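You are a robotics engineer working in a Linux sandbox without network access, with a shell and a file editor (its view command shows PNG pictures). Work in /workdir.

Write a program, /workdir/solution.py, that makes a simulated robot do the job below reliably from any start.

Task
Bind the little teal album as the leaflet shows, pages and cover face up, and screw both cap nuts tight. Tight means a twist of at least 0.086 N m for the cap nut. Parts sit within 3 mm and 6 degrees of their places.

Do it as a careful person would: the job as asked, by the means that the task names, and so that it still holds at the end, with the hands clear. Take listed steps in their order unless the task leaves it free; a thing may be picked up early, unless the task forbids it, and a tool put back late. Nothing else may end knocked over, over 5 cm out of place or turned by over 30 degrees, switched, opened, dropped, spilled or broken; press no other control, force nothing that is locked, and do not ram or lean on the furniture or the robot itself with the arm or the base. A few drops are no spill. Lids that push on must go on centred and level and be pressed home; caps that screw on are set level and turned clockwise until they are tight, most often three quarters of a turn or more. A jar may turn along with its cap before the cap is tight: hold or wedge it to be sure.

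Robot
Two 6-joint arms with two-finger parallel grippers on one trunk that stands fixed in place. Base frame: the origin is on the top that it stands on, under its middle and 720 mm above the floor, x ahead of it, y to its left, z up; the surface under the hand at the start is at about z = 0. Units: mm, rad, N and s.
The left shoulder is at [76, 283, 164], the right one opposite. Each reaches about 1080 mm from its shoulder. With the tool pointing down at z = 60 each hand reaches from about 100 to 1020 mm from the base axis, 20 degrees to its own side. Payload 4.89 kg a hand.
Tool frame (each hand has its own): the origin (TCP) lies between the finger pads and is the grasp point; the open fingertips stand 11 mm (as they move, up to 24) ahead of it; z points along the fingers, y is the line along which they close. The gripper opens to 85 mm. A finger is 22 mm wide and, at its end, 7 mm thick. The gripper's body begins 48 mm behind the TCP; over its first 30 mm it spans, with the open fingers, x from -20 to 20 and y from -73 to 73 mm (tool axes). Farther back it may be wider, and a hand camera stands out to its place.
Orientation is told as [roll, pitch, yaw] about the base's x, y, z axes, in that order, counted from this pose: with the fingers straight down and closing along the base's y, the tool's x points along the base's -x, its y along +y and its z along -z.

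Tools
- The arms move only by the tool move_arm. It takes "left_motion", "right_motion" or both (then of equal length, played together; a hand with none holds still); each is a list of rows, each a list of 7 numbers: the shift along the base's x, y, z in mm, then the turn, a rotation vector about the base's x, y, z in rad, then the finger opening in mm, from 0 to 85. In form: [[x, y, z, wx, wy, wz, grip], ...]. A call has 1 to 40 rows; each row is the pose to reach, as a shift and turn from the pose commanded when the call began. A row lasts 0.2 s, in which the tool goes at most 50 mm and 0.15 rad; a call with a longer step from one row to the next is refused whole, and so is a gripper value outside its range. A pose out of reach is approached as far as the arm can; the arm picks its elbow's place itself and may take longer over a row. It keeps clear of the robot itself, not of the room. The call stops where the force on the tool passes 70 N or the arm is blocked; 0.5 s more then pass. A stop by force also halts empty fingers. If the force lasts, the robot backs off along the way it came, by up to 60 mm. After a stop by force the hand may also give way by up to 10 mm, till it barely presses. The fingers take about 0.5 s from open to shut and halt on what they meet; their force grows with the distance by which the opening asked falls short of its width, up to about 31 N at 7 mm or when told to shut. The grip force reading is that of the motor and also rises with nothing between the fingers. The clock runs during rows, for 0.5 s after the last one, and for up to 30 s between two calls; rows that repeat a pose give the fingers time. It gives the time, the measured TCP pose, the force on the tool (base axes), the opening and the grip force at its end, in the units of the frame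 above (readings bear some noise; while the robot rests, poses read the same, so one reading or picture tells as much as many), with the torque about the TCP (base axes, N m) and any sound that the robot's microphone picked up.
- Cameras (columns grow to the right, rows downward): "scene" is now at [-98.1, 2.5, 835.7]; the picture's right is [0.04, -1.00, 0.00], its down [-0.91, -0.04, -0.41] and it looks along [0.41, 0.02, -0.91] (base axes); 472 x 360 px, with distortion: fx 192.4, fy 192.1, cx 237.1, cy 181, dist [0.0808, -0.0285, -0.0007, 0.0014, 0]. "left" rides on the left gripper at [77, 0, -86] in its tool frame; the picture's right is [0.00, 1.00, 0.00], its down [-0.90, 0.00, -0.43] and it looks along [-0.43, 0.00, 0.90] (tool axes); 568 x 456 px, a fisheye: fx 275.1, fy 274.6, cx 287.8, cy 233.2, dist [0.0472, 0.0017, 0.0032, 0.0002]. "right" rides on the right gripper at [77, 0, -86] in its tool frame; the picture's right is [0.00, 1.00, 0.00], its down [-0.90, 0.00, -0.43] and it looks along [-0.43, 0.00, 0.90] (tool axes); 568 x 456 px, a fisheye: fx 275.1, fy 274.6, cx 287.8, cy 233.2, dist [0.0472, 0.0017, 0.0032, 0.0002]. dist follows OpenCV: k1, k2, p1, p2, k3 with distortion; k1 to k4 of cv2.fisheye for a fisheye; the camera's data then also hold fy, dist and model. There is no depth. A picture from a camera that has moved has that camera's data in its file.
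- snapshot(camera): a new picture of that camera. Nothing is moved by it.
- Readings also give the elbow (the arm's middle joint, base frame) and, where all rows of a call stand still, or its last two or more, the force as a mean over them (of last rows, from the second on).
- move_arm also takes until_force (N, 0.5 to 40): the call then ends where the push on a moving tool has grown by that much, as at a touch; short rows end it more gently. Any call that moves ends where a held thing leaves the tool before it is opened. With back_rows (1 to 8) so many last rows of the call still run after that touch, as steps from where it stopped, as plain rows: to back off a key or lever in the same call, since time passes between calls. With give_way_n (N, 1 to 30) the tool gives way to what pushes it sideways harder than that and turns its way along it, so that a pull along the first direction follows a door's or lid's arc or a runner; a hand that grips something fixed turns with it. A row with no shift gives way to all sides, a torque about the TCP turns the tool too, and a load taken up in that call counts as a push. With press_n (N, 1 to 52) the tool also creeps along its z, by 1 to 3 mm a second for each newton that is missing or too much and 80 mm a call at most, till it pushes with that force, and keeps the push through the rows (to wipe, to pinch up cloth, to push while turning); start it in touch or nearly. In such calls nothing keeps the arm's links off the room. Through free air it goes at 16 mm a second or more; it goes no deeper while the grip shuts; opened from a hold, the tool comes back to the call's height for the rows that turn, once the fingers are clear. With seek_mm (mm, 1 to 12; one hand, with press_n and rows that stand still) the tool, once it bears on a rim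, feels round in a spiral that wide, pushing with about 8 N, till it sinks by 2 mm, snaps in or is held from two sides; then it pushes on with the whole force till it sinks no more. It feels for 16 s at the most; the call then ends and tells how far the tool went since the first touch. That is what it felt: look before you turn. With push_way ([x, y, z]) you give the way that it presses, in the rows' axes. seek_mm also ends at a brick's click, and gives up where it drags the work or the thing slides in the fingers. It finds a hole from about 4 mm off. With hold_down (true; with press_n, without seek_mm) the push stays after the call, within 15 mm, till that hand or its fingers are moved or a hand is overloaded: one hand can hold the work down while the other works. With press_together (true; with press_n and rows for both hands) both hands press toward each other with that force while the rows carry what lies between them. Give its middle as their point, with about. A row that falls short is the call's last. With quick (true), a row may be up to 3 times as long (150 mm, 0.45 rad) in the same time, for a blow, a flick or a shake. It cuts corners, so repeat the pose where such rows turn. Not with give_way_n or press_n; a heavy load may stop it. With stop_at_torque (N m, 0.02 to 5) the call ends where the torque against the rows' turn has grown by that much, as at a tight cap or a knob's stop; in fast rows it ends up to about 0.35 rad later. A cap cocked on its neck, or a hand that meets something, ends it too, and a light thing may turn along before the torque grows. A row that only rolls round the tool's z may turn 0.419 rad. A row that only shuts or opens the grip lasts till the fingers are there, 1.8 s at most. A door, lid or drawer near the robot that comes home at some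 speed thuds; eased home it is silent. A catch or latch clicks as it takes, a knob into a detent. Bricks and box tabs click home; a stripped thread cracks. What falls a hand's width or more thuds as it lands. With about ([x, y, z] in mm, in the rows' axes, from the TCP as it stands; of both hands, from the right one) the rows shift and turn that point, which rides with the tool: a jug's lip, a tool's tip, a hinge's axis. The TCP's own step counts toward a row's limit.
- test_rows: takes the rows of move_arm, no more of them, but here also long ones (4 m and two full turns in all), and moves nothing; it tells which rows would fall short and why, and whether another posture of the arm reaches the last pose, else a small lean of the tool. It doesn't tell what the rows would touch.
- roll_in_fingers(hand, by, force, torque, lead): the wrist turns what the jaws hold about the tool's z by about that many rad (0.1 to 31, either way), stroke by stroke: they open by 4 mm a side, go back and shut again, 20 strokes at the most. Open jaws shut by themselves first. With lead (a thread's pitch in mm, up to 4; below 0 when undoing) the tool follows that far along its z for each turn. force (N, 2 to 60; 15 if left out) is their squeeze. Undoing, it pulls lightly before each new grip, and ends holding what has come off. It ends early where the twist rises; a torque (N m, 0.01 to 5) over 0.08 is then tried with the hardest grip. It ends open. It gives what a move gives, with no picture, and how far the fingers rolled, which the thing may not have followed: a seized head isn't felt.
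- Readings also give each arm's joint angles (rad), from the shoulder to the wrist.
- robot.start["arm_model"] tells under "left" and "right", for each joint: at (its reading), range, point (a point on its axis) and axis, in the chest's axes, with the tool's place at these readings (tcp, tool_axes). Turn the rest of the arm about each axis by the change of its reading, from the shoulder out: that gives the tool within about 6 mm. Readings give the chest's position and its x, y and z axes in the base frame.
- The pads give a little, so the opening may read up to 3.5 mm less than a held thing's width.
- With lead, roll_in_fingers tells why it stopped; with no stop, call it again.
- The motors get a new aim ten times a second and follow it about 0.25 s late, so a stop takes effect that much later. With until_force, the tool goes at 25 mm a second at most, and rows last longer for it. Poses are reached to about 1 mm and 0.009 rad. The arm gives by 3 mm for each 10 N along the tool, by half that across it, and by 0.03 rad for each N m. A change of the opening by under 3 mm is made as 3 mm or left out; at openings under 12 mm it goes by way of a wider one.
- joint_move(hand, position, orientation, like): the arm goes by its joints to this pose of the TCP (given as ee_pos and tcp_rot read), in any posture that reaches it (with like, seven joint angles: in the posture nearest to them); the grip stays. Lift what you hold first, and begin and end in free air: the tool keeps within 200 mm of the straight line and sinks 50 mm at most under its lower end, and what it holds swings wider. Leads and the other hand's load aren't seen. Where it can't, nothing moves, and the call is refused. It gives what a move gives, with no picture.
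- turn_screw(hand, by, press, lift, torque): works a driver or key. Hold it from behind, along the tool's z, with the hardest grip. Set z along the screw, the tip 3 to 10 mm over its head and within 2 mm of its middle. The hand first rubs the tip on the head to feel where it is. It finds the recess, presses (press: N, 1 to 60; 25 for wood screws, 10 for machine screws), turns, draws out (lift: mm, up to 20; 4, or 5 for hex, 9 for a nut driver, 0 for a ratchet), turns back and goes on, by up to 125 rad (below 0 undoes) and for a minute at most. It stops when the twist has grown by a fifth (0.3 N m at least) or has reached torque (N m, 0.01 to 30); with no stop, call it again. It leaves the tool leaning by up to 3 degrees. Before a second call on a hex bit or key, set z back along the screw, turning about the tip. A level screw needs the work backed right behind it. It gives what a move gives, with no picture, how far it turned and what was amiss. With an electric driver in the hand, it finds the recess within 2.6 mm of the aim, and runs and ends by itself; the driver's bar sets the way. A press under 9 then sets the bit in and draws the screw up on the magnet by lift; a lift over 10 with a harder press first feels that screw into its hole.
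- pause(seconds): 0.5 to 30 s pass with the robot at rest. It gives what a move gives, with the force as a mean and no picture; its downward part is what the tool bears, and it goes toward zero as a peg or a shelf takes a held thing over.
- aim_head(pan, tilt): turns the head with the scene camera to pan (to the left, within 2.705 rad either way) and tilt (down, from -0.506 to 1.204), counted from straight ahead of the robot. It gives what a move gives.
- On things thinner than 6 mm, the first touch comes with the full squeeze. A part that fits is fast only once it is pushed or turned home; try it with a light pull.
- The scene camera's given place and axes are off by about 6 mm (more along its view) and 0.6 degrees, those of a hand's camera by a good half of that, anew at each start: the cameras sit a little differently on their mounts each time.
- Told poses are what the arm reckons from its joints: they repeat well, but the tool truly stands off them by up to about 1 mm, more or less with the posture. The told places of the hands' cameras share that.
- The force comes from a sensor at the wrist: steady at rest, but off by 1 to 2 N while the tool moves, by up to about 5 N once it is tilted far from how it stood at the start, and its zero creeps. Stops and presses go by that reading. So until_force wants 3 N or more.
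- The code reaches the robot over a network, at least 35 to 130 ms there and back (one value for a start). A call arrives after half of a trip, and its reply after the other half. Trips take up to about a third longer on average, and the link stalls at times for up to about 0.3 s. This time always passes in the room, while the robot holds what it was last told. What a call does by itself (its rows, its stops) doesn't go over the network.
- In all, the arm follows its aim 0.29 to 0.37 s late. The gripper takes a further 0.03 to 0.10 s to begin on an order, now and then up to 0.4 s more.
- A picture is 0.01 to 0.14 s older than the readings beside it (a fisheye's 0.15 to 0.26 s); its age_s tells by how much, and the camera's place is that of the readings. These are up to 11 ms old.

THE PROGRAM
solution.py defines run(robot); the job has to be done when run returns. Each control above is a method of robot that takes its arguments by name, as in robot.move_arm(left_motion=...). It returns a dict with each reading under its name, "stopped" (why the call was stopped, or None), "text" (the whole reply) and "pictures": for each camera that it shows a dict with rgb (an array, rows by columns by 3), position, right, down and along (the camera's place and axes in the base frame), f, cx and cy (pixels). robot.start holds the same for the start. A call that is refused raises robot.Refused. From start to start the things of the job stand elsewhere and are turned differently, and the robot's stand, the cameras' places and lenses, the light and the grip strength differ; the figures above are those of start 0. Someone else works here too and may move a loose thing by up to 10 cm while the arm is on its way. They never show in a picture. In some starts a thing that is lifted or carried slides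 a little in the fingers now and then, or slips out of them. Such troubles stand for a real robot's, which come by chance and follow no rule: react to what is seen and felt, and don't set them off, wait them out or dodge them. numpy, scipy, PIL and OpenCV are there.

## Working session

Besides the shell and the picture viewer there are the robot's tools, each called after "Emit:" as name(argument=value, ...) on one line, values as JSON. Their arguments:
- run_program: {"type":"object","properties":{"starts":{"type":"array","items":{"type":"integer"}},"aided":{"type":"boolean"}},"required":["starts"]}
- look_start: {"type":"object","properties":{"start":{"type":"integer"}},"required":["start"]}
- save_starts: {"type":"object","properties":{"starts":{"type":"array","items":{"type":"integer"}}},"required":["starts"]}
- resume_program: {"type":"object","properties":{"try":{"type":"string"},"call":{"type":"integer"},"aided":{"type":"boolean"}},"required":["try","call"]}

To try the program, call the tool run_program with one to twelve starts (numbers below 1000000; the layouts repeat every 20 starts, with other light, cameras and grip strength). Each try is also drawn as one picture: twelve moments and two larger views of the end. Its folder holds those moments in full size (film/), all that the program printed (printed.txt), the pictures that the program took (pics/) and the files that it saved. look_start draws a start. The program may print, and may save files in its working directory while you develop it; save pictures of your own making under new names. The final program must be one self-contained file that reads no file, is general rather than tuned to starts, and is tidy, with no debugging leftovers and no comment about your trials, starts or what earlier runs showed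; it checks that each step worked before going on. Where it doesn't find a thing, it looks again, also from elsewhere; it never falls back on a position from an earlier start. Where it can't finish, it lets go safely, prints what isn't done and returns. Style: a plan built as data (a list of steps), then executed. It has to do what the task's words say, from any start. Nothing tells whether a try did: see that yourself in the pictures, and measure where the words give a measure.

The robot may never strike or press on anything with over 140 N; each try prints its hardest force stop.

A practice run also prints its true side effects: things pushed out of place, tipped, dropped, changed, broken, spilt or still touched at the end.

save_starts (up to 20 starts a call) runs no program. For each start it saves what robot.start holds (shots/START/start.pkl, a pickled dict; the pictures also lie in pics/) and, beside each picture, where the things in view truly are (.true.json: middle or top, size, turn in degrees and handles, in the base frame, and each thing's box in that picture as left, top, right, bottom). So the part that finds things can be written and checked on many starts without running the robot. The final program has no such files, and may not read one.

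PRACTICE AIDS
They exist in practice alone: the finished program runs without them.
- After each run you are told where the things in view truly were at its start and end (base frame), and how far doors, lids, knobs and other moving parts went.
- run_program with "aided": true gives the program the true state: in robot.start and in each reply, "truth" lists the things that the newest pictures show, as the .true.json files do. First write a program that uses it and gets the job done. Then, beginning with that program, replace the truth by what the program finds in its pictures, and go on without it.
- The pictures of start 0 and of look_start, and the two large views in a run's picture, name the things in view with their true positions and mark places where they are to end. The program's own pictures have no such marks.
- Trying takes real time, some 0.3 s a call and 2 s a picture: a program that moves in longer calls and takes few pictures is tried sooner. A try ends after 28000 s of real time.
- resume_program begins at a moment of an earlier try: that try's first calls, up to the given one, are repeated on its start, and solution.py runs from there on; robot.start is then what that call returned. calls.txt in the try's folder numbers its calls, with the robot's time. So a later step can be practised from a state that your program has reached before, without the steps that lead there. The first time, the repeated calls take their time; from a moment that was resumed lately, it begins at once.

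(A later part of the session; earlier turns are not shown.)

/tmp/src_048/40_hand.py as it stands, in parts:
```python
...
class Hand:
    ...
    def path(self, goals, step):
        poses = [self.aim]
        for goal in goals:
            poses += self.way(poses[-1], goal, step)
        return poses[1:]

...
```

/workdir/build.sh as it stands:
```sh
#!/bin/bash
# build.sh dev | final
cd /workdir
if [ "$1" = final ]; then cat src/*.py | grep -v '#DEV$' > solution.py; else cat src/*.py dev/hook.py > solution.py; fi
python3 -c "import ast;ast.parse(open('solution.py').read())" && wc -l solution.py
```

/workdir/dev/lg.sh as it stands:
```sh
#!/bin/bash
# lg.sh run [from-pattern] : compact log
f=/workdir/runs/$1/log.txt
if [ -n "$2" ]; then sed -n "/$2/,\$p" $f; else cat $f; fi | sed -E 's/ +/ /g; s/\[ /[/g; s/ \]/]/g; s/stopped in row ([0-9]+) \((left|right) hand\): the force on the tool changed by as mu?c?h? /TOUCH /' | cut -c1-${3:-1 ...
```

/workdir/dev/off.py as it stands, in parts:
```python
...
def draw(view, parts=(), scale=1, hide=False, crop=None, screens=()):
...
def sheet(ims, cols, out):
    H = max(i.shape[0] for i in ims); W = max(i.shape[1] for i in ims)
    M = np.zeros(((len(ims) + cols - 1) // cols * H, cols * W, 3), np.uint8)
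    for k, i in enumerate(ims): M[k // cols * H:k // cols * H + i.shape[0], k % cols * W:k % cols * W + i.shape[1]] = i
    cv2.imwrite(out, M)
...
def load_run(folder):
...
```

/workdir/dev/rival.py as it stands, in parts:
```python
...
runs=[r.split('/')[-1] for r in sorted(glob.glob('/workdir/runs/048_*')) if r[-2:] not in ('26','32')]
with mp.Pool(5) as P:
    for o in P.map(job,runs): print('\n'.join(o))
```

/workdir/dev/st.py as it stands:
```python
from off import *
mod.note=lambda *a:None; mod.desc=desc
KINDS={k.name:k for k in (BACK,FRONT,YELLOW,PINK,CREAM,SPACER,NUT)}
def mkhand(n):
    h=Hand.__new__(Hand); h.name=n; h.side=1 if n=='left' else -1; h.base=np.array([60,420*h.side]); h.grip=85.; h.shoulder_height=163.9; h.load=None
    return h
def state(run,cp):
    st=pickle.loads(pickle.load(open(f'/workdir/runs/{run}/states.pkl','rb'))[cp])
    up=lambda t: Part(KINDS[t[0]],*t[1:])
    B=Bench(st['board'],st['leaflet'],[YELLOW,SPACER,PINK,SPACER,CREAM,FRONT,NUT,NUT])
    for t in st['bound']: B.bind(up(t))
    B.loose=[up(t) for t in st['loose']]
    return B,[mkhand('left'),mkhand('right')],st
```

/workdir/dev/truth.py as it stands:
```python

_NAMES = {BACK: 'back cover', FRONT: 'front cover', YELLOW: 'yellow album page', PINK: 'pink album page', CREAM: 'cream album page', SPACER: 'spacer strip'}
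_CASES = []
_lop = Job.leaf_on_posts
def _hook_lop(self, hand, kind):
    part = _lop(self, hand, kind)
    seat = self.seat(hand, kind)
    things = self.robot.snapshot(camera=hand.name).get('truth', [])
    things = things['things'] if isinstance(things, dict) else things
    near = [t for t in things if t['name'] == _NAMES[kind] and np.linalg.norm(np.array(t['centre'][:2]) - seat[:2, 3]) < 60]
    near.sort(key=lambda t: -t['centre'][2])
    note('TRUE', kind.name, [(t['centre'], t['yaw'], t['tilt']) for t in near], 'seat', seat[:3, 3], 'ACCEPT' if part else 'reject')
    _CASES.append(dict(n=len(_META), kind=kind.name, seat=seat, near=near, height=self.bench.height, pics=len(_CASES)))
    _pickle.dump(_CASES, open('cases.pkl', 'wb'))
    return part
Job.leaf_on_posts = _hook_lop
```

```bash
kill -- -$(cat /tmp/bash_jobs.1000/0f1ade9d1365/pid); cd /workdir && sed -i 's/mp.Pool(5)/mp.Pool(2,maxtasksperchild=1)/; s/P.map(job,runs)/P.map(job,runs,1)/' dev/rival.py && timeout 400 python3 dev/rival.py | sed -E 's/ +/ /g' | grep -v "true \[ *-\?[012]\. -\?[012]\. -\?[012]\.\] .*| 0.[789]"
```

```text
start23 26 yellow true [ -7. -27. 13.] yaw 18 tilt 28 | 0.02 rise -2.8 off 0.6
start23 53 spacer true [-13. -5. 1.] yaw 0 tilt 17 | 0.98 rise 2.3 off 13.4
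start23 97 pink p true [-14. 1. 1.] yaw 0 tilt 0 | 0.99 rise 0.5 off 13.9
start23 127 spacer true [ 0. 6. 16.] yaw 0 tilt 0 | 0.14 rise -2.3 off 1.3
start23 147 cream true [-13. -5. -1.] yaw 0 tilt 0 | 0.97 rise 0.8 off 14.2
start23 155 cream true [ 0. -2. 7.] yaw -2 tilt 18 | 0.97 rise 8.4 off 3.7
start23 212 front true [-12. 2. -1.] yaw 0 tilt 0 | 0.92 rise 0.2 off 12.9
start24 24 yellow true [-3. -1. 10.] yaw 8 tilt 21 | 0.32 rise 3.1 off 7.4
start24 46 spacer true [-10. 2. 1.] yaw 0 tilt 15 | 0.95 rise 2.3 off 11.2
start24 74 pink p true [-12. 1. 2.] yaw 0 tilt 0 | 0.97 rise 0.3 off 13.9
start24 101 spacer true [-10. -1. 1.] yaw -1 tilt 14 | 0.97 rise 2.0 off 10.2
start24 138 cream true [-13. 2. -0.] yaw 0 tilt 0 | 0.98 rise 0.7 off 14.1
start24 161 front true [-12. -1. -1.] yaw 0 tilt 0 | 0.93 rise -0.3 off 13.3
start27 25 yellow true [-5. 4. 1.] yaw -8 tilt 0 | 0.94 rise 0.6 off 11.7
start27 47 spacer true [-13. 2. 1.] yaw 1 tilt 19 | 0.96 rise 3.2 off 13.9
start27 75 pink p true [-13. -1. 1.] yaw 0 tilt 0 | 0.97 rise 0.7 off 13.1
start27 98 spacer true [-7. 0. 1.] yaw -9 tilt 7 | 0.92 rise 2.4 off 12.4
start27 123 cream true [-1. -7. 6.] yaw 1 tilt 19 | 0.27 rise 0.3 off 0.8
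start27 146 front true [-3. -2. 5.] yaw 4 tilt 13 | 0.92 rise 7.0 off 6.7
start28 22 yellow true None yaw None tilt None | 0.00 rise -0.9 off 0.1
start28 33 yellow true None yaw None tilt None | 0.00 rise -2.2 off 0.1
start28 62 spacer true [-1. -1. -1.] yaw 0 tilt 0 | 0.69 rise 0.6 off 0.8
start28 72 pink p true [-6. 3. 1.] yaw -9 tilt 0 | 0.90 rise 0.9 off 12.4
start28 84 pink p true None yaw None tilt None | 0.01 rise -3.6 off 0.6
start28 124 spacer true [-11. 2. 1.] yaw -1 tilt 16 | 0.96 rise 2.3 off 11.1
start28 162 cream true [-6. 3. -1.] yaw -8 tilt 0 | 0.94 rise 0.4 off 12.0
start29 28 yellow true [-2. 2. 13.] yaw -4 tilt 28 | 0.88 rise 13.0 off 5.5
start29 37 yellow true [ 2. -2. 11.] yaw 0 tilt 22 | 0.86 rise 10.5 off 2.3
start29 51 spacer true [-16. 2. 1.] yaw 0 tilt 22 | 0.94 rise 2.9 off 14.1
start29 248 spacer true [40. 2. -6.] yaw -4 tilt 0 | 0.02 rise -2.3 off 2.5
start29 282 pink p true [-3. -1. 12.] yaw 2 tilt 25 | 0.83 rise 11.0 off 4.9
start29 314 spacer true [-6. 1. -0.] yaw -8 tilt 7 | 0.88 rise 2.3 off 10.9
start29 337 cream true [-7. 4. -1.] yaw -9 tilt 0 | 0.96 rise 0.6 off 12.7
start29 345 cream true [1. 1. 8.] yaw -10 tilt 18 | 0.17 rise 1.4 off 17.3
start29 363 front true [ 1. -7. 6.] yaw 0 tilt 15 | 0.47 rise 7.5 off 0.4
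start31 31 yellow true [-12. 4. 1.] yaw 0 tilt 0 | 0.97 rise 0.3 off 12.4
start31 51 spacer true [-6. 1. -0.] yaw 9 tilt 7 | 0.91 rise 1.9 off 11.2
start31 80 pink p true [-1. 2. 9.] yaw -2 tilt 24 | 0.70 rise 9.9 off 4.5
start31 110 spacer true [-10. -7. 0.] yaw 0 tilt 164 | 0.14 rise -1.7 off 0.7
start31 136 cream true [-11. 1. -1.] yaw 0 tilt 0 | 1.00 rise 0.7 off 11.2
start31 138 cream true [-14. -0. -1.] yaw 1 tilt 0 | 0.84 rise 1.0 off 14.8
start31 162 front true [-14. -3. -1.] yaw 0 tilt 0 | 0.91 rise 0.1 off 14.2
start34 26 yellow true [-12. -2. 0.] yaw 0 tilt 0 | 0.98 rise 0.5 off 12.2
start34 46 spacer true [-14. 2. 1.] yaw 0 tilt 19 | 0.96 rise 2.9 off 13.1
start34 75 pink p true [-7. 3. 1.] yaw -9 tilt 0 | 0.95 rise 0.6 off 12.6
start34 109 spacer true [-6. 4. 3.] yaw 0 tilt 90 | 0.02 rise -1.9 off 1.0
start34 116 spacer true [-6. 4. 3.] yaw 0 tilt 90 | 0.04 rise 0.7 off 1.4
start34 126 spacer true [-6. 4. 3.] yaw 0 tilt 90 | 0.05 rise 1.0 off 1.5
start34 241 spacer true [-6. 4. 3.] yaw 0 tilt 90 | 0.05 rise 1.3 off 1.6
start34 251 spacer true [-6. 4. 3.] yaw 0 tilt 90 | 0.14 rise 8.0 off 12.2
start34 261 spacer true [-6. 4. 3.] yaw 0 tilt 90 | 0.06 rise 1.4 off 1.7
start34 271 spacer true [-6. 4. 3.] yaw 0 tilt 90 | 0.04 rise 1.4 off 1.6
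start36 25 yellow true [-5. -2. 1.] yaw 9 tilt 0 | 0.97 rise 0.4 off 11.3
start36 50 spacer true [-10. -1. -0.] yaw 1 tilt 14 | 0.94 rise 2.2 off 10.1
start36 62 spacer true [ 0. -0. 13.] yaw 0 tilt 0 | 0.80 rise 14.6 off 0.7
start36 74 pink p true [-12. -3. 1.] yaw 0 tilt 0 | 0.98 rise 0.6 off 13.7
start36 101 spacer true [-11. 2. 1.] yaw 0 tilt 17 | 0.97 rise 3.0 off 11.7
start36 134 cream true [-6. -4. -1.] yaw 9 tilt 0 | 0.96 rise 1.0 off 12.4
start36 154 front true [-6. -3. -1.] yaw 9 tilt 0 | 0.88 rise 0.2 off 12.5
```

```bash
cd /workdir && ./build.sh dev && cat dev/truth.py dev/miss.py >> solution.py
```

```text
2009 solution.py
```

Emit:
run_program(starts=[26,28,29,32,33,37,39,45,48,51], aided=true)

```text
start 26: the program ran to its end; ended at 934 s after 599 calls; force stops 0; side effects: none; picture: runs/049_start26/film.png
truly, at the start (base frame, mm): yellow album page middle [395.0, -235.0, 19.0], turned -92.0 degrees; spacer strip middle [404.0, 357.0, 13.0], turned -97.0 degrees; pink album page middle [464.0, 214.0, 11.0], turned -178.0 degrees; spacer strip middle [270.0, -235.0, 8.0], turned 163.0 degrees; cream album page middle [375.0, 98.0, 17.0], turned 101.0 degrees; front cover middle [290.0, -395.0, 18.0], turned -88.0 degrees; cap nut middle [291.0, 115.0, 12.0], turned 30.0 degrees; cap nut middle [395.0, -371.0, 12.0], turned -81.0 degrees; album leaflet middle [570.0, -65.0, 133.0], turned -90.0 degrees; iron heat dial middle [820.0, 45.0, 238.0], turned to 0.0 degrees (shut 0.0, open 270.0); iron middle [820.0, 60.0, 235.0], turned -90.0 degrees; album project board middle [340.0, -65.0, 8.0], turned -90.0 degrees; back cover middle [300.0, -65.0, 20.0], turned -90.0 degrees; quilt square middle [818.0, -382.0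, 160.0], its own corners [[973.0, -210.0, 160.0], [669.0, -228.0, 163.0], [674.0, -534.0, 161.0], [977.0, -518.0, 167.0]], 100% lying open; ironing board middle [820.0, -350.0, -281.0], turned -90.0 degrees
truly, at the end (base frame, mm): yellow album page middle [300.0, -64.0, 11.0], turned -90.0 degrees; pink album page middle [300.0, -65.0, 16.0], turned -90.0 degrees; cream album page middle [299.0, -65.0, 20.0], turned -90.0 degrees; front cover middle [300.0, -65.0, 23.0], turned -90.0 degrees; cap nut middle [291.0, 115.0, 12.0], turned 30.0 degrees; cap nut middle [395.0, -371.0, 12.0], turned -81.0 degrees; album leaflet middle [570.0, -65.0, 133.0], turned -90.0 degrees
truly, parts that move: iron heat dial turns from 0 (shut) to 270 (open) degrees: 0 at the start, 0 to 0 on the way, 0 at the end
Setback: the yellow page did not stay on the posts
Setback: the fingers did not take hold of the yellow page
Setback: the yellow page had to be pushed clear first
Setback: the yellow page had to be taken off the album first
Setback: the spacer strip did not stay on the posts
Setback: the pink page did not stay on the posts
Setback: the pink page sits askew in the fingers
Setback: the spacer strip did not stay on the posts
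Setback: the spacer strip sits askew in the fingers
Setback: the cream page did not stay on the posts
Setback: the front cover did not stay on the posts
The album is bound.

start 28: the program ran to its end; ended at 781 s after 544 calls; force stops 0; side effects: none; picture: runs/049_start28/film.png
truly, at the start (base frame, mm): yellow album page middle [350.0, -283.0, 16.0], turned 132.0 degrees; spacer strip middle [314.0, 141.0, 8.0], turned 95.0 degrees; pink album page middle [446.0, 335.0, 13.0], turned -31.0 degrees; spacer strip middle [318.0, -472.0, 18.0], turned 82.0 degrees; cream album page middle [395.0, 105.0, 17.0], turned -91.0 degrees; front cover middle [290.0, -395.0, 18.0], turned -88.0 degrees; cap nut middle [469.0, -310.0, 9.0], turned 80.0 degrees; cap nut middle [419.0, -378.0, 12.0], turned 61.0 degrees; quilt square middle [818.0, -382.0, 160.0], its own corners [[973.0, -210.0, 160.0], [669.0, -228.0, 163.0], [674.0, -534.0, 161.0], [977.0, -518.0, 167.0]], 100% lying open; ironing board middle [820.0, -350.0, -281.0], turned -90.0 degrees; iron heat dial middle [820.0, 45.0, 238.0], turned to 0.0 degrees (shut 0.0, open 270.0); album leaflet middle [570.0, -65.0, 133.0], turned -90.0 degrees; iron middle [820.0, 60.0, 235.0], turned -90.0 degrees
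truly, at the end (base frame, mm): yellow album page middle [301.0, -63.0, 11.0], turned -90.0 degrees; pink album page middle [301.0, -64.0, 16.0], turned -90.0 degrees; cream album page middle [300.0, -64.0, 20.0], turned -90.0 degrees; front cover middle [300.0, -64.0, 23.0], turned -90.0 degrees; cap nut middle [469.0, -310.0, 9.0], turned 79.0 degrees; cap nut middle [419.0, -378.0, 12.0], turned 61.0 degrees; album leaflet middle [570.0, -65.0, 133.0], turned -90.0 degrees
truly, parts that move: iron heat dial turns from 0 (shut) to 270 (open) degrees: 0 at the start, 0 to 0 on the way, 0 at the end
Setback: the yellow page did not stay on the posts
Setback: the right hand was stopped: stopped in row 23 (right hand): the held thing left the tool; the commanded pose is now the measured one
Setback: the pink page did not stay on the posts
Setback: the spacer strip did not stay on the posts
Setback: the spacer strip had to be pushed clear first
Setback: the spacer strip had to be taken off the album first
Setback: the cream page did not stay on the posts
Setback: the cream page had to be taken off the album first
Setback: the front cover did not stay on the posts
The album is bound.

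start 29: the program ran to its end; ended at 1063 s after 658 calls; force stops 0; side effects: none; picture: runs/049_start29/film.png
truly, at the start (base frame, mm): yellow album page middle [386.0, -163.0, 15.0], turned -9.0 degrees; spacer strip middle [439.0, 363.0, 12.0], turned -66.0 degrees; pink album page middle [229.0, 201.0, 9.0], turned 107.0 degrees; spacer strip middle [266.0, -99.0, 8.0], turned 146.0 degrees; cream album page middle [395.0, 205.0, 17.0], turned -91.0 degrees; front cover middle [290.0, -295.0, 18.0], turned -88.0 degrees; cap nut middle [238.0, -114.0, 12.0], turned -167.0 degrees; cap nut middle [230.0, 25.0, 12.0], turned -139.0 degrees; iron heat dial middle [820.0, 145.0, 238.0], turned to 0.0 degrees (shut 0.0, open 270.0); album leaflet middle [570.0, 35.0, 133.0], turned -90.0 degrees; iron middle [820.0, 160.0, 235.0], turned -90.0 degrees; quilt square middle [818.0, -282.0, 160.0], its own corners [[973.0, -110.0, 160.0], [669.0, -128.0, 163.0], [674.0, -434.0, 161.0], [977.0, -418.0, 167.0]], 100% lying open; ironing board middle [820.0, -250.0, -281.0], turned -90.0 degrees; album project board middle [340.0, 35.0, 8.0], turned -90.0 degrees; back cover middle [300.0, 35.0, 20.0], turned -90.0 degrees
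truly, at the end (base frame, mm): yellow album page middle [300.0, 34.0, 11.0], turned -90.0 degrees; pink album page middle [301.0, 34.0, 16.0], turned -90.0 degrees; cream album page middle [300.0, 34.0, 20.0], turned -90.0 degrees; front cover middle [301.0, 35.0, 23.0], turned -90.0 degrees; cap nut middle [238.0, -115.0, 12.0], turned -167.0 degrees; cap nut middle [230.0, 24.0, 12.0], turned -139.0 degrees
truly, parts that move: iron heat dial turns from 0 (shut) to 270 (open) degrees: 0 at the start, 0 to 0 on the way, 0 at the end
Setback: the yellow page did not stay on the posts
Setback: the yellow page had to be pushed clear first
Setback: the spacer strip did not stay on the posts
Setback: the spacer strip had to be pushed clear first
Setback: the spacer strip had to be taken off the album first
Setback: the pink page did not stay on the posts
Setback: the pink page had to be pushed clear first
Setback: the pink page had to be taken off the album first
Setback: the spacer strip did not stay on the posts
Setback: the cream page did not stay on the posts
Setback: the cream page sits askew in the fingers
Setback: the left hand was stopped: stopped in row 8 (left hand): the held thing left the tool; the commanded pose is now the measured one
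Setback: the front cover did not stay on the posts
The album is bound.

start 32: the program ran to its end; ended at 1238 s after 827 calls; force stops 0; side effects: none; picture: runs/049_start32/film.png
truly, at the start (base frame, mm): yellow album page middle [417.0, -188.0, 19.0], turned -97.0 degrees; spacer strip middle [219.0, 133.0, 7.0], turned -82.0 degrees; pink album page middle [436.0, 240.0, 14.0], turned -134.0 degrees; spacer strip middle [371.0, -482.0, 8.0], turned 7.0 degrees; cream album page middle [391.0, 46.0, 16.0], turned -90.0 degrees; front cover middle [290.0, -395.0, 18.0], turned -88.0 degrees; cap nut middle [325.0, 80.0, 12.0], turned 2.0 degrees; cap nut middle [247.0, -40.0, 12.0], turned 107.0 degrees; album leaflet middle [570.0, -65.0, 133.0], turned -90.0 degrees; album project board middle [340.0, -65.0, 8.0], turned -90.0 degrees; iron heat dial middle [820.0, 45.0, 238.0], turned to 0.0 degrees (shut 0.0, open 270.0); iron middle [820.0, 60.0, 235.0], turned -90.0 degrees; back cover middle [300.0, -65.0, 20.0], turned -90.0 degrees; quilt square middle [818.0, -382.0, 160.0], its own corners [[973.0, -210.0, 160.0], [669.0, -228.0, 163.0], [674.0, -534.0, 161.0], [977.0, -518.0, 167.0]], 100% lying open; ironing board middle [820.0, -350.0, -281.0], turned -90.0 degrees
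truly, at the end (base frame, mm): yellow album page middle [301.0, -67.0, 11.0], turned -90.0 degrees; pink album page middle [301.0, -66.0, 16.0], turned -90.0 degrees; cream album page middle [301.0, -66.0, 20.0], turned -90.0 degrees; front cover middle [301.0, -66.0, 23.0], turned -90.0 degrees; cap nut middle [325.0, 78.0, 12.0], turned 2.0 degrees; cap nut middle [247.0, -42.0, 12.0], turned 107.0 degrees; album leaflet middle [570.0, -65.0, 133.0], turned -90.0 degrees
truly, parts that move: iron heat dial turns from 0 (shut) to 270 (open) degrees: 0 at the start, 0 to 0 on the way, 0 at the end
Setback: the yellow page did not stay on the posts
Setback: the yellow page had to be pushed clear first
Setback: the fingers did not take hold of the yellow page
Setback: the yellow page had to be pushed clear first
Setback: the yellow page had to be taken off the album first
Setback: the spacer strip did not stay on the posts
Setback: the pink page did not stay on the posts
Setback: the spacer strip did not stay on the posts
Setback: the cream page did not stay on the posts
Setback: the fingers did not take hold of the cream page
Setback: the fingers did not take hold of the cream page
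Setback: the fingers did not take hold of the cream page
Setback: the cream page had to be pushed clear first
Setback: the fingers did not take hold of the cream page
Setback: the fingers did not take hold of the cream page
Setback: the fingers did not take hold of the cream page
Setback: the cream page had to be pushed clear first
Setback: the cream page had to be taken off the album first
Setback: the front cover did not stay on the posts
The album is bound.

start 33: the simulator could not run this start; take another

start 37: the program ran to its end; ended at 1089 s after 741 calls; force stops 0; side effects: none; picture: runs/049_start37/film.png
truly, at the start (base frame, mm): yellow album page middle [362.0, -238.0, 14.0], turned -29.0 degrees; spacer strip middle [409.0, 178.0, 8.0], turned 4.0 degrees; pink album page middle [426.0, 256.0, 15.0], turned 28.0 degrees; spacer strip middle [326.0, -436.0, 19.0], turned -118.0 degrees; cream album page middle [343.0, 91.0, 12.0], turned 63.0 degrees; front cover middle [290.0, -395.0, 18.0], turned -88.0 degrees; cap nut middle [228.0, 26.0, 12.0], turned -76.0 degrees; cap nut middle [213.0, -139.0, 9.0], turned -54.0 degrees; quilt square middle [818.0, -382.0, 160.0], its own corners [[973.0, -210.0, 160.0], [669.0, -228.0, 163.0], [674.0, -534.0, 161.0], [977.0, -518.0, 167.0]], 100% lying open; album leaflet middle [570.0, -65.0, 133.0], turned -90.0 degrees; ironing board middle [820.0, -350.0, -281.0], turned -90.0 degrees; iron heat dial middle [820.0, 45.0, 238.0], turned to 0.0 degrees (shut 0.0, open 270.0); iron middle [820.0, 60.0, 235.0], turned -90.0 degrees
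truly, at the end (base frame, mm): yellow album page middle [301.0, -67.0, 11.0], turned -90.0 degrees; pink album page middle [302.0, -67.0, 16.0], turned -91.0 degrees; cream album page middle [301.0, -66.0, 20.0], turned -90.0 degrees; front cover middle [302.0, -67.0, 23.0], turned -90.0 degrees; cap nut middle [229.0, 25.0, 12.0], turned -76.0 degrees; cap nut middle [213.0, -140.0, 9.0], turned -56.0 degrees; album leaflet middle [570.0, -65.0, 133.0], turned -90.0 degrees
truly, parts that move: iron heat dial turns from 0 (shut) to 270 (open) degrees: 0 at the start, 0 to 0 on the way, 0 at the end
Setback: the yellow page has moved
Setback: the yellow page did not stay on the posts
Setback: the right hand was stopped: stopped in row 6 (right hand): the held thing left the tool; the commanded pose is now the measured one
Setback: the spacer strip sits askew in the fingers
Setback: the left hand was stopped: stopped in row 4 (left hand): the held thing left the tool; the commanded pose is now the measured one
Setback: the spacer strip did not stay on the posts
Setback: the spacer strip had to be pushed clear first
Setback: the spacer strip had to be taken off the album first
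Setback: the cream page did not stay on the posts
Setback: the fingers did not take hold of the cream page
Setback: the fingers did not take hold of the cream page
Setback: the fingers did not take hold of the cream page
Setback: the cream page had to be pushed clear first
Setback: the fingers did not take hold of the cream page
Setback: the cream page had to be taken off the album first
Setback: the right hand was stopped: stopped in row 7 (right hand): the held thing left the tool; the commanded pose is now the measured one
Setback: the front cover did not stay on the posts
The album is bound.

start 39: the program ran to its end; ended at 842 s after 563 calls; force stops 0; side effects: none; picture: runs/049_start39/film.png
truly, at the start (base frame, mm): yellow album page middle [404.0, -160.0, 16.0], turned -105.0 degrees; spacer strip middle [304.0, 158.0, 13.0], turned -116.0 degrees; pink album page middle [393.0, 299.0, 16.0], turned 102.0 degrees; spacer strip middle [444.0, -366.0, 8.0], turned -176.0 degrees; cream album page middle [374.0, 55.0, 17.0], turned 92.0 degrees; front cover middle [290.0, -395.0, 18.0], turned -88.0 degrees; cap nut middle [316.0, -196.0, 12.0], turned 135.0 degrees; cap nut middle [213.0, -267.0, 9.0], turned -146.0 degrees; album leaflet middle [570.0, -65.0, 133.0], turned -90.0 degrees; iron heat dial middle [820.0, 45.0, 238.0], turned to 0.0 degrees (shut 0.0, open 270.0); iron middle [820.0, 60.0, 235.0], turned -90.0 degrees; quilt square middle [818.0, -382.0, 160.0], its own corners [[973.0, -210.0, 160.0], [669.0, -228.0, 163.0], [674.0, -534.0, 161.0], [977.0, -518.0, 167.0]], 100% lying open; album project board middle [340.0, -65.0, 8.0], turned -90.0 degrees; ironing board middle [820.0, -350.0, -281.0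], turned -90.0 degrees; back cover middle [300.0, -65.0, 20.0], turned -90.0 degrees
truly, at the end (base frame, mm): yellow album page middle [300.0, -65.0, 11.0], turned -90.0 degrees; pink album page middle [301.0, -65.0, 16.0], turned -90.0 degrees; cream album page middle [300.0, -65.0, 20.0], turned -90.0 degrees; front cover middle [300.0, -65.0, 23.0], turned -90.0 degrees; cap nut middle [316.0, -196.0, 12.0], turned 135.0 degrees; cap nut middle [213.0, -267.0, 9.0], turned -146.0 degrees; album leaflet middle [570.0, -65.0, 133.0], turned -90.0 degrees
truly, parts that move: iron heat dial turns from 0 (shut) to 270 (open) degrees: 0 at the start, 0 to 0 on the way, 0 at the end
Setback: the yellow page did not stay on the posts
Setback: the spacer strip did not stay on the posts
Setback: the pink page did not stay on the posts
Setback: the spacer strip sits askew in the fingers
Setback: the spacer strip did not stay on the posts
Setback: the cream page did not stay on the posts
Setback: the cream page sits askew in the fingers
Setback: the front cover did not stay on the posts
Setback: the front cover sits askew in the fingers
The album is bound.

start 45: the program ran to its end; ended at 1147 s after 716 calls; force stops 0; side effects: none; picture: runs/049_start45/film.png
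truly, at the start (base frame, mm): yellow album page middle [409.0, -210.0, 16.0], turned -80.0 degrees; spacer strip middle [224.0, 64.0, 8.0], turned -27.0 degrees; pink album page middle [339.0, 293.0, 15.0], turned 71.0 degrees; spacer strip middle [310.0, -310.0, 17.0], turned 66.0 degrees; cream album page middle [350.0, 133.0, 14.0], turned 58.0 degrees; front cover middle [290.0, -395.0, 18.0], turned -88.0 degrees; cap nut middle [318.0, -251.0, 12.0], turned 58.0 degrees; cap nut middle [428.0, -379.0, 12.0], turned -35.0 degrees; album leaflet middle [570.0, -65.0, 133.0], turned -90.0 degrees; iron heat dial middle [820.0, 45.0, 238.0], turned to 0.0 degrees (shut 0.0, open 270.0); iron middle [820.0, 60.0, 235.0], turned -90.0 degrees; quilt square middle [818.0, -382.0, 160.0], its own corners [[973.0, -210.0, 160.0], [669.0, -228.0, 163.0], [674.0, -534.0, 161.0], [977.0, -518.0, 167.0]], 100% lying open; album project board middle [340.0, -65.0, 8.0], turned -90.0 degrees; ironing board middle [820.0, -350.0, -281.0], turned -90.0 degrees; back cover middle [300.0, -65.0, 20.0], turned -90.0 degrees
truly, at the end (base frame, mm): yellow album page middle [302.0, -64.0, 11.0], turned -90.0 degrees; pink album page middle [301.0, -65.0, 16.0], turned -90.0 degrees; cream album page middle [300.0, -65.0, 20.0], turned -90.0 degrees; front cover middle [301.0, -65.0, 23.0], turned -90.0 degrees; cap nut middle [318.0, -251.0, 12.0], turned 58.0 degrees; cap nut middle [428.0, -379.0, 12.0], turned -35.0 degrees; album leaflet middle [570.0, -65.0, 133.0], turned -90.0 degrees
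truly, parts that move: iron heat dial turns from 0 (shut) to 270 (open) degrees: 0 at the start, 0 to 0 on the way, 0 at the end
Setback: the yellow page did not stay on the posts
Setback: the yellow page had to be pushed clear first
Setback: the yellow page had to be pushed clear first
Setback: the fingers did not take hold of the yellow page
Setback: the yellow page had to be pushed clear first
Setback: the yellow page had to be taken off the album first
Setback: the spacer strip did not stay on the posts
Setback: the pink page did not stay on the posts
Setback: the pink page sits askew in the fingers
Setback: the right hand was stopped: stopped in row 7 (right hand): the held thing left the tool; the commanded pose is now the measured one
Setback: the right hand was stopped: stopped in row 7 (right hand): the held thing left the tool; the commanded pose is now the measured one
Setback: the spacer strip did not stay on the posts
Setback: the cream page did not stay on the posts
Setback: the fingers did not take hold of the cream page
Setback: the fingers did not take hold of the cream page
Setback: the cream page had to be taken off the album first
The album is bound.

start 48: the program ran to its end; ended at 744 s after 520 calls; force stops 0; side effects: none; picture: runs/049_start48/film.png
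truly, at the start (base frame, mm): yellow album page middle [350.0, -283.0, 16.0], turned 132.0 degrees; spacer strip middle [314.0, 141.0, 8.0], turned 95.0 degrees; pink album page middle [446.0, 335.0, 13.0], turned -31.0 degrees; spacer strip middle [318.0, -472.0, 18.0], turned 82.0 degrees; cream album page middle [395.0, 105.0, 17.0], turned -91.0 degrees; front cover middle [290.0, -395.0, 18.0], turned -88.0 degrees; cap nut middle [469.0, -310.0, 9.0], turned 80.0 degrees; cap nut middle [419.0, -378.0, 12.0], turned 61.0 degrees; quilt square middle [818.0, -382.0, 160.0], its own corners [[973.0, -210.0, 160.0], [669.0, -227.0, 163.0], [674.0, -534.0, 161.0], [977.0, -518.0, 167.0]], 100% lying open; ironing board middle [820.0, -350.0, -281.0], turned -90.0 degrees; album leaflet middle [570.0, -65.0, 133.0], turned -90.0 degrees; iron heat dial middle [820.0, 45.0, 238.0], turned to 0.0 degrees (shut 0.0, open 270.0); iron middle [820.0, 60.0, 235.0], turned -90.0 degrees; album project board middle [340.0, -65.0, 8.0], turned -90.0 degrees; back cover middle [300.0, -65.0, 20.0], turned -90.0 degrees
truly, at the end (base frame, mm): yellow album page middle [300.0, -65.0, 11.0], turned -90.0 degrees; pink album page middle [301.0, -64.0, 16.0], turned -90.0 degrees; cream album page middle [300.0, -65.0, 20.0], turned -90.0 degrees; front cover middle [301.0, -65.0, 23.0], turned -90.0 degrees; cap nut middle [470.0, -310.0, 9.0], turned 80.0 degrees; cap nut middle [419.0, -378.0, 12.0], turned 62.0 degrees; album leaflet middle [570.0, -65.0, 133.0], turned -90.0 degrees
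truly, parts that move: iron heat dial turns from 0 (shut) to 270 (open) degrees: 0 at the start, 0 to 0 on the way, 0 at the end
Setback: the yellow page did not stay on the posts
Setback: the spacer strip did not stay on the posts
Setback: the pink page did not stay on the posts
Setback: the spacer strip did not stay on the posts
Setback: the cream page did not stay on the posts
Setback: the cream page had to be pushed clear first
Setback: the cream page had to be taken off the album first
Setback: the front cover did not stay on the posts
The album is bound.

start 51: the program ran to its end; ended at 1288 s after 610 calls; force stops 0; side effects: none; picture: runs/049_start51/film.png
truly, at the start (base frame, mm): yellow album page middle [380.0, -203.0, 16.0], turned -11.0 degrees; spacer strip middle [243.0, 99.0, 8.0], turned -15.0 degrees; pink album page middle [331.0, 245.0, 14.0], turned -164.0 degrees; spacer strip middle [426.0, -344.0, 13.0], turned 96.0 degrees; cream album page middle [397.0, 56.0, 17.0], turned -116.0 degrees; front cover middle [290.0, -395.0, 18.0], turned -88.0 degrees; cap nut middle [275.0, -289.0, 12.0], turned -147.0 degrees; cap nut middle [445.0, -422.0, 12.0], turned -53.0 degrees; quilt square middle [818.0, -382.0, 160.0], its own corners [[973.0, -210.0, 160.0], [669.0, -228.0, 163.0], [674.0, -534.0, 161.0], [977.0, -518.0, 167.0]], 100% lying open; ironing board middle [820.0, -350.0, -281.0], turned -90.0 degrees; iron heat dial middle [820.0, 45.0, 238.0], turned to 0.0 degrees (shut 0.0, open 270.0); album leaflet middle [570.0, -65.0, 133.0], turned -90.0 degrees; iron middle [820.0, 60.0, 235.0], turned -90.0 degrees; album project board middle [340.0, -65.0, 8.0], turned -90.0 degrees; back cover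 middle [300.0, -65.0, 20.0], turned -90.0 degrees
truly, at the end (base frame, mm): yellow album page middle [300.0, -65.0, 12.0], turned -90.0 degrees; pink album page middle [300.0, -65.0, 17.0], turned -91.0 degrees; spacer strip middle [341.0, -70.0, 9.0], turned -90.0 degrees; cream album page middle [400.0, -26.0, 7.0], turned -90.0 degrees; front cover middle [290.0, -394.0, 18.0], turned -88.0 degrees; cap nut middle [275.0, -288.0, 12.0], turned -147.0 degrees; cap nut middle [445.0, -421.0, 12.0], turned -53.0 degrees; album leaflet middle [570.0, -65.0, 133.0], turned -90.0 degrees
truly, parts that move: iron heat dial turns from 0 (shut) to 270 (open) degrees: 0 at the start, 0 to 0 on the way, 0 at the end
Setback: the yellow page sits askew in the fingers
Setback: the yellow page did not stay on the posts
Setback: the spacer strip did not stay on the posts
Setback: the pink page had to be pushed clear first
Setback: the pink page did not stay on the posts
Setback: the pink page had to be pushed clear first
Setback: the right hand was stopped: stopped in row 2 (right hand): the held thing left the tool; the commanded pose is now the measured one
Setback: the pink page had to be pushed clear first
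Setback: the pink page had to be taken off the album first
Setback: the spacer strip had to be pushed clear first
Setback: there is no room to grasp the spacer strip
Setback: there is no room to grasp the spacer strip
Setback: the spacer strip had to be pushed clear first
Setback: the spacer strip had to be pushed clear first
Setback: there is no room to grasp the spacer strip
Setback: there is no room to grasp the spacer strip
Setback: there is no room to grasp the spacer strip
Setback: there is no room to grasp the spacer strip
Setback: there is no room to grasp the spacer strip
Setback: there is no room to grasp the spacer strip
Setback: there is no room to grasp the spacer strip
Setback: there is no room to grasp the spacer strip
Setback: there is no room to grasp the spacer strip
Setback: there is no room to grasp the spacer strip
Setback: there is no room to grasp the spacer strip
Stopped: there is no room to grasp the spacer strip. Not done: thread the spacer strip onto the posts; thread the cream page onto the posts; thread the front cover onto the posts
```

```bash
cd /workdir; dev/lg.sh 049_start51 "pink page had to be taken" 170 | grep -v "line up\|in hand\|lowered\|board watch" | head -75
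```

```text
[98] MISHAP the pink page had to be taken off the album first
 <cp 11 t=580.9>
[99] lay down pink page [399.87 -105.4 8.2] hd -90.04 lean [0. 0.] on edge False
[99] feel None [399.12 -164.25 34.6] hd -90.27 lean [8.8 -0.2] [-0.3, -0.5, -0.2]
[99] feel TOUCH [399.22 -164.55 27.6] hd -90.27 lean [8.8 -0.2] [-0.8, -0.7, 0.9]
[101] album right spacer strip [321.9 -65.95 14.2] hd -88.96 lean [-0. 0.] [0.47, 0.69]
[102] inspect pink page [399.15 -105.16 8.2] hd -90.24 lean [0. -0.] 1.0 
[102] grasp [399.17 -101.88 27.51] hd -90.24 lean [-9.2 0.] open 64.0 grounded True cost 1.59
[103] last look [399.13 -105.08 7.98] hd -90.26 lean [0.9 -0.8] 0.99
[103] feel None [399.42 -101.25 31.3] hd -90.27 lean [-9.1 0.] [-0.7, -0.2, 0.1]
[103] feel TOUCH [398.92 -102.45 25.4] hd -90.27 lean [-9.1 0.] [-0.4, -0.4, 0.2]
[103] gripped opening 55.6 force 17.7 [-1.3, -1.5, 3.7] short -2.18
[107] feel TOUCH [300.02 -61.35 47.4] hd -90.10 lean [-9.8 0.4] [-0.2, 0.0, 1.1]
[110] on posts? [301.71 -65.13 16.27] hd -90.07 lean [0.4 0.3] 0.91 rise [0.23 -0.33]
[110] TRUE pink page [([301.0, -65.0, 17.0], -90.0, 0)] seat [300.08 -65.02 16.2] ACCEPT
[110] ===== thread the spacer strip onto the posts
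 <cp 12 t=645.9>
[112] album right pink page [301.45 -64.93 16.2] hd -90.21 lean [-0. 0.] [0.89, 0.17]
[112] posts [1.46 0.05 1.29 0.05] [0.27 0.2 0.52 -0.66] [0.74, 0.76]
[114] inspect spacer strip [338.5 -58.9 11.87] hd -90.09 lean [0.1 19.5] 1.0 
[114] push spacer strip [338.37 -138.9 33.44] hd -90.09 lean [0. -0.] by [0.19 113. 0.]
[114] feel None [337.92 -138.95 37.7] hd -89.99 lean [0.2 0.1] [-0.5, -0.2, 0.5]
[114] feel TOUCH [338.32 -138.75 32.7] hd -89.99 lean [0.2 0.] [-0.8, -0.4, 0.7]
[114] feel TOUCH [338.42 -135.05 32.7] hd -89.99 lean [0.2 0.] [-0.8, -0.3, 0.7]
[115] found spacer strip [338.66 -57.17 11.99] hd 89.97 lean [-0.5 12.1] 1.0
[115] MISHAP the spacer strip had to be pushed clear first
 <cp 13 t=713.6>
[118] album right pink page [300.96 -61.48 16.2] hd -89.80 lean [0. 0.] [0.86, 0.16]
[118] posts [-0.17 3.81 0.39 3.81] [-0.88 3.91 -0.55 2.39] [0.68, 0.68]
[120] inspect spacer strip [338.78 -57.3 11.88] hd 89.96 lean [0. 17.5] 1.0 
[120] MISHAP there is no room to grasp the spacer strip
 <cp 14 t=744.0>
[123] inspect spacer strip [338.95 -57.2 12.19] hd 89.90 lean [0.1 17.5] 1.0 
[123] MISHAP there is no room to grasp the spacer strip
 <cp 15 t=775.4>
[125] shifted cream page [396.9 55.13 19.82] hd -116.10 lean [-0.1 -0.4] to [397.42 57.75 18.46] hd -116.24 lean [-0.1 -0.4] 1.0
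[126] inspect spacer strip [339.16 -57.2 12.47] hd 89.91 lean [0.1 17.1] 0.99 
[126] in the way cream page
[127] inspect cream page [397.37 57.56 18.37] hd -116.21 lean [0.4 -0.5] 0.97 
[127] grasp [400.77 64.64 33.75] hd -116.21 lean [0.4 -0.5] open 64.0 grounded False cost 0.11
[128] last look [397.25 57.49 18.14] hd -116.23 lean [0.2 -0.8] 1.0
[128] feel None [400.62 64.65 37.4] hd -116.12 lean [0.4 -0.5] [-0.4, 0.0, 0.4]
[128] feel None [400.62 64.65 33.4] hd -116.12 lean [0.4 -0.5] [-0.5, 0.1, 0.5]
[128] gripped opening 55.6 force 18.3 [-0.5, -0.1, 0.6] short -0.14
[129] lay down cream page [399.92 -25.4 8.2] hd -90.04 lean [0. 0.] on edge False
[129] feel None [400.02 -16.95 33.5] hd -89.93 lean [0.1 0.] [-0.8, -0.4, 1.2]
[129] feel TOUCH [400.02 -16.85 26.3] hd -89.93 lean [0.1 0.] [-0.7, -0.3, 0.7]
[131] inspect spacer strip [338.83 -57.16 11.74] hd 89.93 lean [0.1 17.5] 1.0 
[131] push spacer strip [338.72 -137.15 33.44] hd -90.07 lean [0. -0.] by [0.07 53. 0.]
[131] feel None [338.92 -137.35 37.3] hd -90.22 lean [-0. -0.2] [-1.0, -0.6, 1.2]
[131] feel TOUCH [338.92 -137.15 32.8] hd -90.22 lean [-0. -0.2] [-0.8, -0.4, 0.3]
[131] feel TOUCH [338.42 -133.25 32.7] hd -90.22 lean [-0. -0.2] [-1.2, -0.4, 0.5]
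[132] found spacer strip [339.15 -56.59 11.59] hd 89.87 lean [0.1 10.6] 0.99
[132] MISHAP the spacer strip had to be pushed clear first
 <cp 16 t=873.1>
[135] album right pink page [300.96 -60.91 16.2] hd -89.58 lean [0. -0.] [0.91, 0.16]
[135] posts [0.44 0.91 0.75 0.91] [-0.2 0.57 -0.09 -0.17] [0.75, 0.0]
[137] inspect spacer strip [338.85 -56.77 11.34] hd 89.93 lean [0.3 18.4] 0.98 
[137] push spacer strip [338.96 23.23 33.44] hd 89.93 lean [0. -0.] by [-0.15 -113. -0.]
[137] feel None [338.92 23.15 37.4] hd 89.70 lean [-0.1 -0.3] [-0.7, 0.0, 0.9]
[137] feel TOUCH [338.92 23.45 32.6] hd 89.70 lean [-0.1 -0.3] [-0.5, -0.6, 0.7]
[137] feel TOUCH [338.72 7.85 32.8] hd 89.70 lean [-0.1 -0.3] [-1.3, -0.5, 0.2]
[138] found spacer strip [341.12 -69.65 11.04] hd 89.84 lean [0.1 10.9] 1.0
[138] MISHAP the spacer strip had to be pushed clear first
 <cp 17 t=938.1>
[141] album right pink page [300.34 -64.53 16.2] hd -90.67 lean [0. -0.] [0.89, 0.17]
[141] posts [0.58 -3.4 -0.77 -3.4] [-0.08 -2.11 -0.99 -3.71] [0.61, 0.71]
[143] inspect spacer strip [341.21 -69.56 11.55] hd 89.84 lean [0.2 14.9] 1.0 
[143] MISHAP there is no room to grasp the spacer strip
 <cp 18 t=963.0>
[146] inspect spacer strip [341.14 -69.62 11.96] hd 89.90 lean [-0.1 16.7] 0.99 
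[146] MISHAP there is no room to grasp the spacer strip
 <cp 19 t=993.7>
[149] inspect spacer strip [341. -69.63 11.19] hd 89.93 lean [0.1 14.] 1.0 
[149] MISHAP there is no room to grasp the spacer strip
```

```bash
cd /workdir && for r in 32 37; do dev/lg.sh 049_start$r "MISS [a-z]* cream" 150 | grep -v "line up\|in hand\|lowered\|board watch\|<cp\|last look" | head -44; echo; done
```

```text
[135] MISS onehole cream page [-3.9 -6.39 0.] hd -9.60 lean [0. 0.]
[142] feel None [291.83 -69.81 41.] hd -99.33 lean [0.1 0.4] [-1.3, 0.1, 1.7]
[144] on posts? [292.91 -61.86 22.51] hd -99.36 lean [0.2 -0.2] 0.96 rise [1.43 1.06]
[144] TRUE cream page [([293.0, -63.0, 20.0], -99.0, 0)] seat [299.03 -65.58 21.3] reject
[145] found cream page [292.64 -61.98 22.28] hd -99.48 lean [0.7 -1.] 0.95
[145] MISHAP the cream page did not stay on the posts
[147] inspect cream page [292.89 -61.94 22.09] hd -99.42 lean [0.6 -0.7] 0.97 
[147] grasp [295.8 -43.1 41.74] hd -99.52 lean [-8.5 0.8] open 64.0 grounded False cost 1.65
[148] feel None [295.53 -42.01 45.8] hd -99.67 lean [-8.7 0.8] [-1.3, -0.3, 2.5]
[148] feel None [295.53 -42.81 41.9] hd -99.67 lean [-8.6 0.8] [-1.3, -0.2, 1.9]
[148] gripped opening 52.0 force 0.1 [-2.2, -0.2, 3.4] short 0.2
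[148] MISHAP the fingers did not take hold of the cream page
[151] album right spacer strip [320.77 -66.3 19.3] hd -90.83 lean [-0. 0.] [0.17, 0.02]
[152] inspect cream page [293.81 -62.04 22.16] hd -100.16 lean [0.6 -1.3] 0.97 
[152] grasp [293.96 -58.94 42.1] hd -100.34 lean [-8.4 0.4] open 64.0 grounded False cost 1.86
[153] feel None [293.53 -57.71 46.2] hd -100.47 lean [-8.3 0.4] [-1.5, -0.1, 1.6]
[153] feel None [293.93 -59.01 42.4] hd -100.47 lean [-8.3 0.4] [-1.5, 0.2, 2.0]
[153] gripped opening 51.6 force 0.2 [-1.3, 0.0, 2.5] short 0.32
[153] MISHAP the fingers did not take hold of the cream page
[156] album right spacer strip [321.24 -66. 19.3] hd -90.42 lean [-0. 0.] [0.19, 0.02]
[157] shifted cream page [293.76 -62. 22.12] hd -100.13 lean [0.7 -0.9] to [295.47 -62.69 22.35] hd -98.12 lean [0.5 -1.] 0.98
[157] inspect cream page [295.47 -62.69 22.31] hd -98.12 lean [0.5 -1.] 0.98 
[157] grasp [296.94 -50.28 41.83] hd 82.03 lean [9.6 -2.3] open 64.0 grounded False cost 1.68
[158] feel None [296.63 -50.61 46.3] hd 82.08 lean [9.1 -2.2] [0.0, 0.4, 2.1]
[158] feel None [296.73 -49.51 42.3] hd 82.08 lean [9.1 -2.2] [-0.7, 0.8, 2.0]
[158] gripped opening 52.0 force 2.1 [-2.7, 0.9, 3.4] short 0.16
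[158] MISHAP the fingers did not take hold of the cream page
[161] album right spacer strip [321.07 -65.99 19.3] hd -90.33 lean [-0. 0.] [0.22, 0.03]
[162] inspect cream page [295.2 -62.68 22.37] hd -98.11 lean [0.5 -0.7] 0.97 
[162] push cream page [306.49 16.51 44.34] hd 81.89 lean [0. -0.] by [-3.95 -27.72 -0.]
[162] feel None [307.03 16.69 48.3] hd 81.97 lean [-0.1 0.] [-1.5, 0.3, 1.9]
[162] feel None [306.73 16.49 43.] hd 81.97 lean [-0.1 0.] [-1.4, 0.2, 2.2]
[162] feel TOUCH [305.83 10.49 43.8] hd 82.02 lean [0.2 -0.] [-1.2, 0.1, 2.0]
[163] shifted cap nut [246.98 -38.77 18.8] hd -0.00 lean [-0. -0.] to [245.99 -41.66 19.31] hd -0.00 lean [-0. -0.] 0.95
[163] found cream page [295.01 -65.14 22.36] hd -97.94 lean [-0.7 -1.1] 0.98
[163] MISHAP the cream page had to be pushed clear first
[166] album right spacer strip [321.19 -68.6 19.3] hd -90.52 lean [-0. 0.] [0.21, 0.03]
[167] inspect cream page [295. -65.63 22.17] hd -97.94 lean [0.4 -1.] 0.97 
[167] grasp [295.13 -62.49 41.66] hd -98.08 lean [-8.7 0.3] open 64.0 grounded False cost 1.49
[168] feel None [294.63 -62.21 45.8] hd -98.30 lean [-8.7 -0.2] [-1.5, 0.1, 2.2]
[168] feel None [294.83 -62.01 41.4] hd -98.30 lean [-8.7 -0.2] [-1.5, 0.6, 2.4]
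[168] gripped opening 52.0 force 2.9 [-4.5, -0.1, 3.9] short -0.32
[168] MISHAP the fingers did not take hold of the cream page
[171] album right spacer strip [321.36 -68.65 19.3] hd -90.50 lean [-0. 0.] [0.25, 0.02]

[125] MISS onehole cream page [3.71 -6.13 0.] hd 9.19 lean [0. 0.]
[132] feel None [294.93 -62.26 44.9] hd -80.48 lean [-15.7 0.8] [-0.4, -0.9, 0.7]
[134] on posts? [294.68 -67.78 21.49] hd -81.35 lean [0.3 0.4] 0.96 rise [0.78 0.34]
[134] TRUE cream page [([294.0, -68.0, 20.0], -81.0, 0)] seat [300.49 -64.44 20.8] reject
[135] found cream page [294.86 -67.8 21.44] hd -81.45 lean [0.6 -0.2] 0.97
[135] MISHAP the cream page did not stay on the posts
[137] inspect cream page [294.73 -68. 21.09] hd -81.42 lean [0.8 -0.6] 0.97 
[137] grasp [294.03 -64.95 40.95] hd -81.54 lean [-8.3 -2.] open 64.0 grounded False cost 1.82
[138] feel None [294.22 -64.4 44.8] hd -81.74 lean [-8.1 -1.8] [0.5, -0.6, 0.3]
[138] feel None [294.02 -65.7 41.5] hd -81.74 lean [-8.1 -1.8] [0.9, -0.5, -0.1]
[138] gripped opening 51.2 force 0.3 [0.0, -0.6, 0.3] short 0.25
[138] MISHAP the fingers did not take hold of the cream page
[141] album right spacer strip [320.85 -64.14 18.7] hd -89.60 lean [0. 0.] [0.28, 0.0]
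[142] shifted cream page [294.67 -68.12 21.29] hd -81.43 lean [0.7 -0.5] to [290.71 -70.64 20.9] hd -76.11 lean [0.8 -0.6] 0.98
[142] inspect cream page [290.71 -70.64 20.96] hd -76.11 lean [0.7 -0.6] 0.98 
[142] grasp [285.84 -52.09 41.07] hd -76.24 lean [-8.2 -2.8] open 64.0 grounded False cost 2.26
[143] feel None [285.42 -51.5 45.5] hd -76.41 lean [-8.3 -2.7] [0.2, -0.6, 0.2]
[143] feel None [285.72 -51.6 41.5] hd -76.41 lean [-8.3 -2.7] [0.1, -0.5, 0.2]
[143] gripped opening 48.1 force 0.6 [-1.0, -1.4, 5.2] short 0.43
[143] MISHAP the fingers did not take hold of the cream page
[146] album right spacer strip [320.61 -64.06 18.7] hd -89.83 lean [0. 0.] [0.27, 0.0]
[147] inspect cream page [291.81 -70.26 21.] hd -76.68 lean [0.8 -0.6] 0.97 
[147] grasp [293.51 -78.66 42.07] hd 103.61 lean [20.8 4.2] open 64.0 grounded False cost 2.53
[148] feel None [293.52 -79.4 46.] hd 103.80 lean [20.7 4.1] [0.4, 1.0, 0.2]
[148] feel None [293.82 -78.4 43.] hd 103.74 lean [20.2 4.2] [0.4, 1.0, 0.0]
[148] gripped opening 49.6 force 0.6 [0.7, 1.2, 0.7] short 0.38
[148] MISHAP the fingers did not take hold of the cream page
[151] album right spacer strip [320.91 -64.19 18.7] hd -89.67 lean [0. 0.] [0.32, 0.0]
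[152] shifted cream page [291.87 -70.25 21.44] hd -76.70 lean [0.3 -0.8] to [289.86 -71.46 21.33] hd -75.17 lean [0.7 -0.3] 0.95
[152] inspect cream page [289.86 -71.46 21.32] hd -75.17 lean [0.7 -0.3] 0.95 
[152] push cream page [269.38 5.87 43.96] hd 104.83 lean [0. -0.] by [7.17 -27.07 -0.]
[152] feel None [269.52 6. 48.3] hd 104.89 lean [0.1 0.2] [0.3, 0.2, 0.0]
[152] feel None [269.42 5.9 42.9] hd 104.89 lean [0.1 0.2] [0.7, -0.3, 0.3]
[152] feel TOUCH [270.72 -0.3 43.1] hd 104.89 lean [0.1 0.2] [0.6, -0.1, -0.4]
[153] shifted cap nut [213.47 -137.61 11.8] hd -0.00 lean [-0. 0.] to [213.23 -140.67 12.51] hd -0.00 lean [0. 0.] 0.98
[153] found cream page [290.83 -74.32 20.73] hd -74.60 lean [-0.3 -0.7] 0.96
[153] MISHAP the cream page had to be pushed clear first
[156] album right spacer strip [321.95 -65.84 18.7] hd -89.33 lean [0. 0.] [0.29, 0.0]
[157] inspect cream page [291.26 -74.68 21.2] hd -74.60 lean [0.7 -0.3] 0.96 
[157] grasp [290.24 -71.65 41.21] hd -74.68 lean [-8.2 -2.8] open 64.0 grounded False cost 1.96
[158] feel None [290.02 -71.2 45.2] hd -74.92 lean [-8. -3.] [0.2, -0.6, 0.3]
[158] feel None [289.92 -72.1 40.8] hd -74.92 lean [-8.1 -3.] [0.5, -0.5, 0.1]
[158] gripped opening 48.1 force 1.1 [-1.6, -0.7, 4.1] short -0.42
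[158] MISHAP the fingers did not take hold of the cream page
```

```bash
cd /workdir && dev/lg.sh 049_start51 "MISS [a-z]* spacer" 170 | grep -v "line up\|in hand\|lowered\|board watch" | head -12; cat > /tmp/pv2.py <<'EOF'
import sys; sys.path.insert(0,'/workdir/dev')
from off import *
V,_=load_run('/workdir/runs/049_start51')
sheet([draw(V[k],scale=2)[100:700,200:950] for k in (112,113,141,142)],2,'/workdir/m.png')
EOF
python3 /tmp/pv2.py
```

```text
[43] MISS ontop spacer strip [-5.51 1.26 0.] hd 0.00 lean [0. 0.]
[46] feel TOUCH [321.52 -59.15 55.2] hd -89.87 lean [0. -0.6] [-0.1, -0.8, 0.9]
[48] on posts? [305.86 -65.05 12.05] hd -90.26 lean [0.3 2.3] 0.21 rise [-1.98 -2.32]
[48] TRUE spacer strip [([338.0, -59.0, 10.0], -90.0, 158)] seat [320.08 -65.05 14.2] reject
[49] found spacer strip [338.61 -58.82 12.35] hd -90.10 lean [-0.2 17.1] 0.96
[49] MISHAP the spacer strip did not stay on the posts
 <cp 4 t=269.4>
[52] inspect spacer strip [243.92 98.32 9.2] hd -15.13 lean [-0. 0.] 0.95 
[52] grasp [247.67 97.3 31.75] hd 164.87 lean [2.4 8.8] open 22.0 grounded True cost 0.73
[53] last look [243.28 98.32 10.98] hd -15.10 lean [0.6 0.9] 0.69
[53] feel None [248.07 96.72 35.6] hd 164.70 lean [2.2 8.8] [0.1, -0.9, 0.0]
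[53] feel TOUCH [247.27 96.92 31.5] hd 164.70 lean [2.2 8.8] [0.5, -0.7, 0.3]
```

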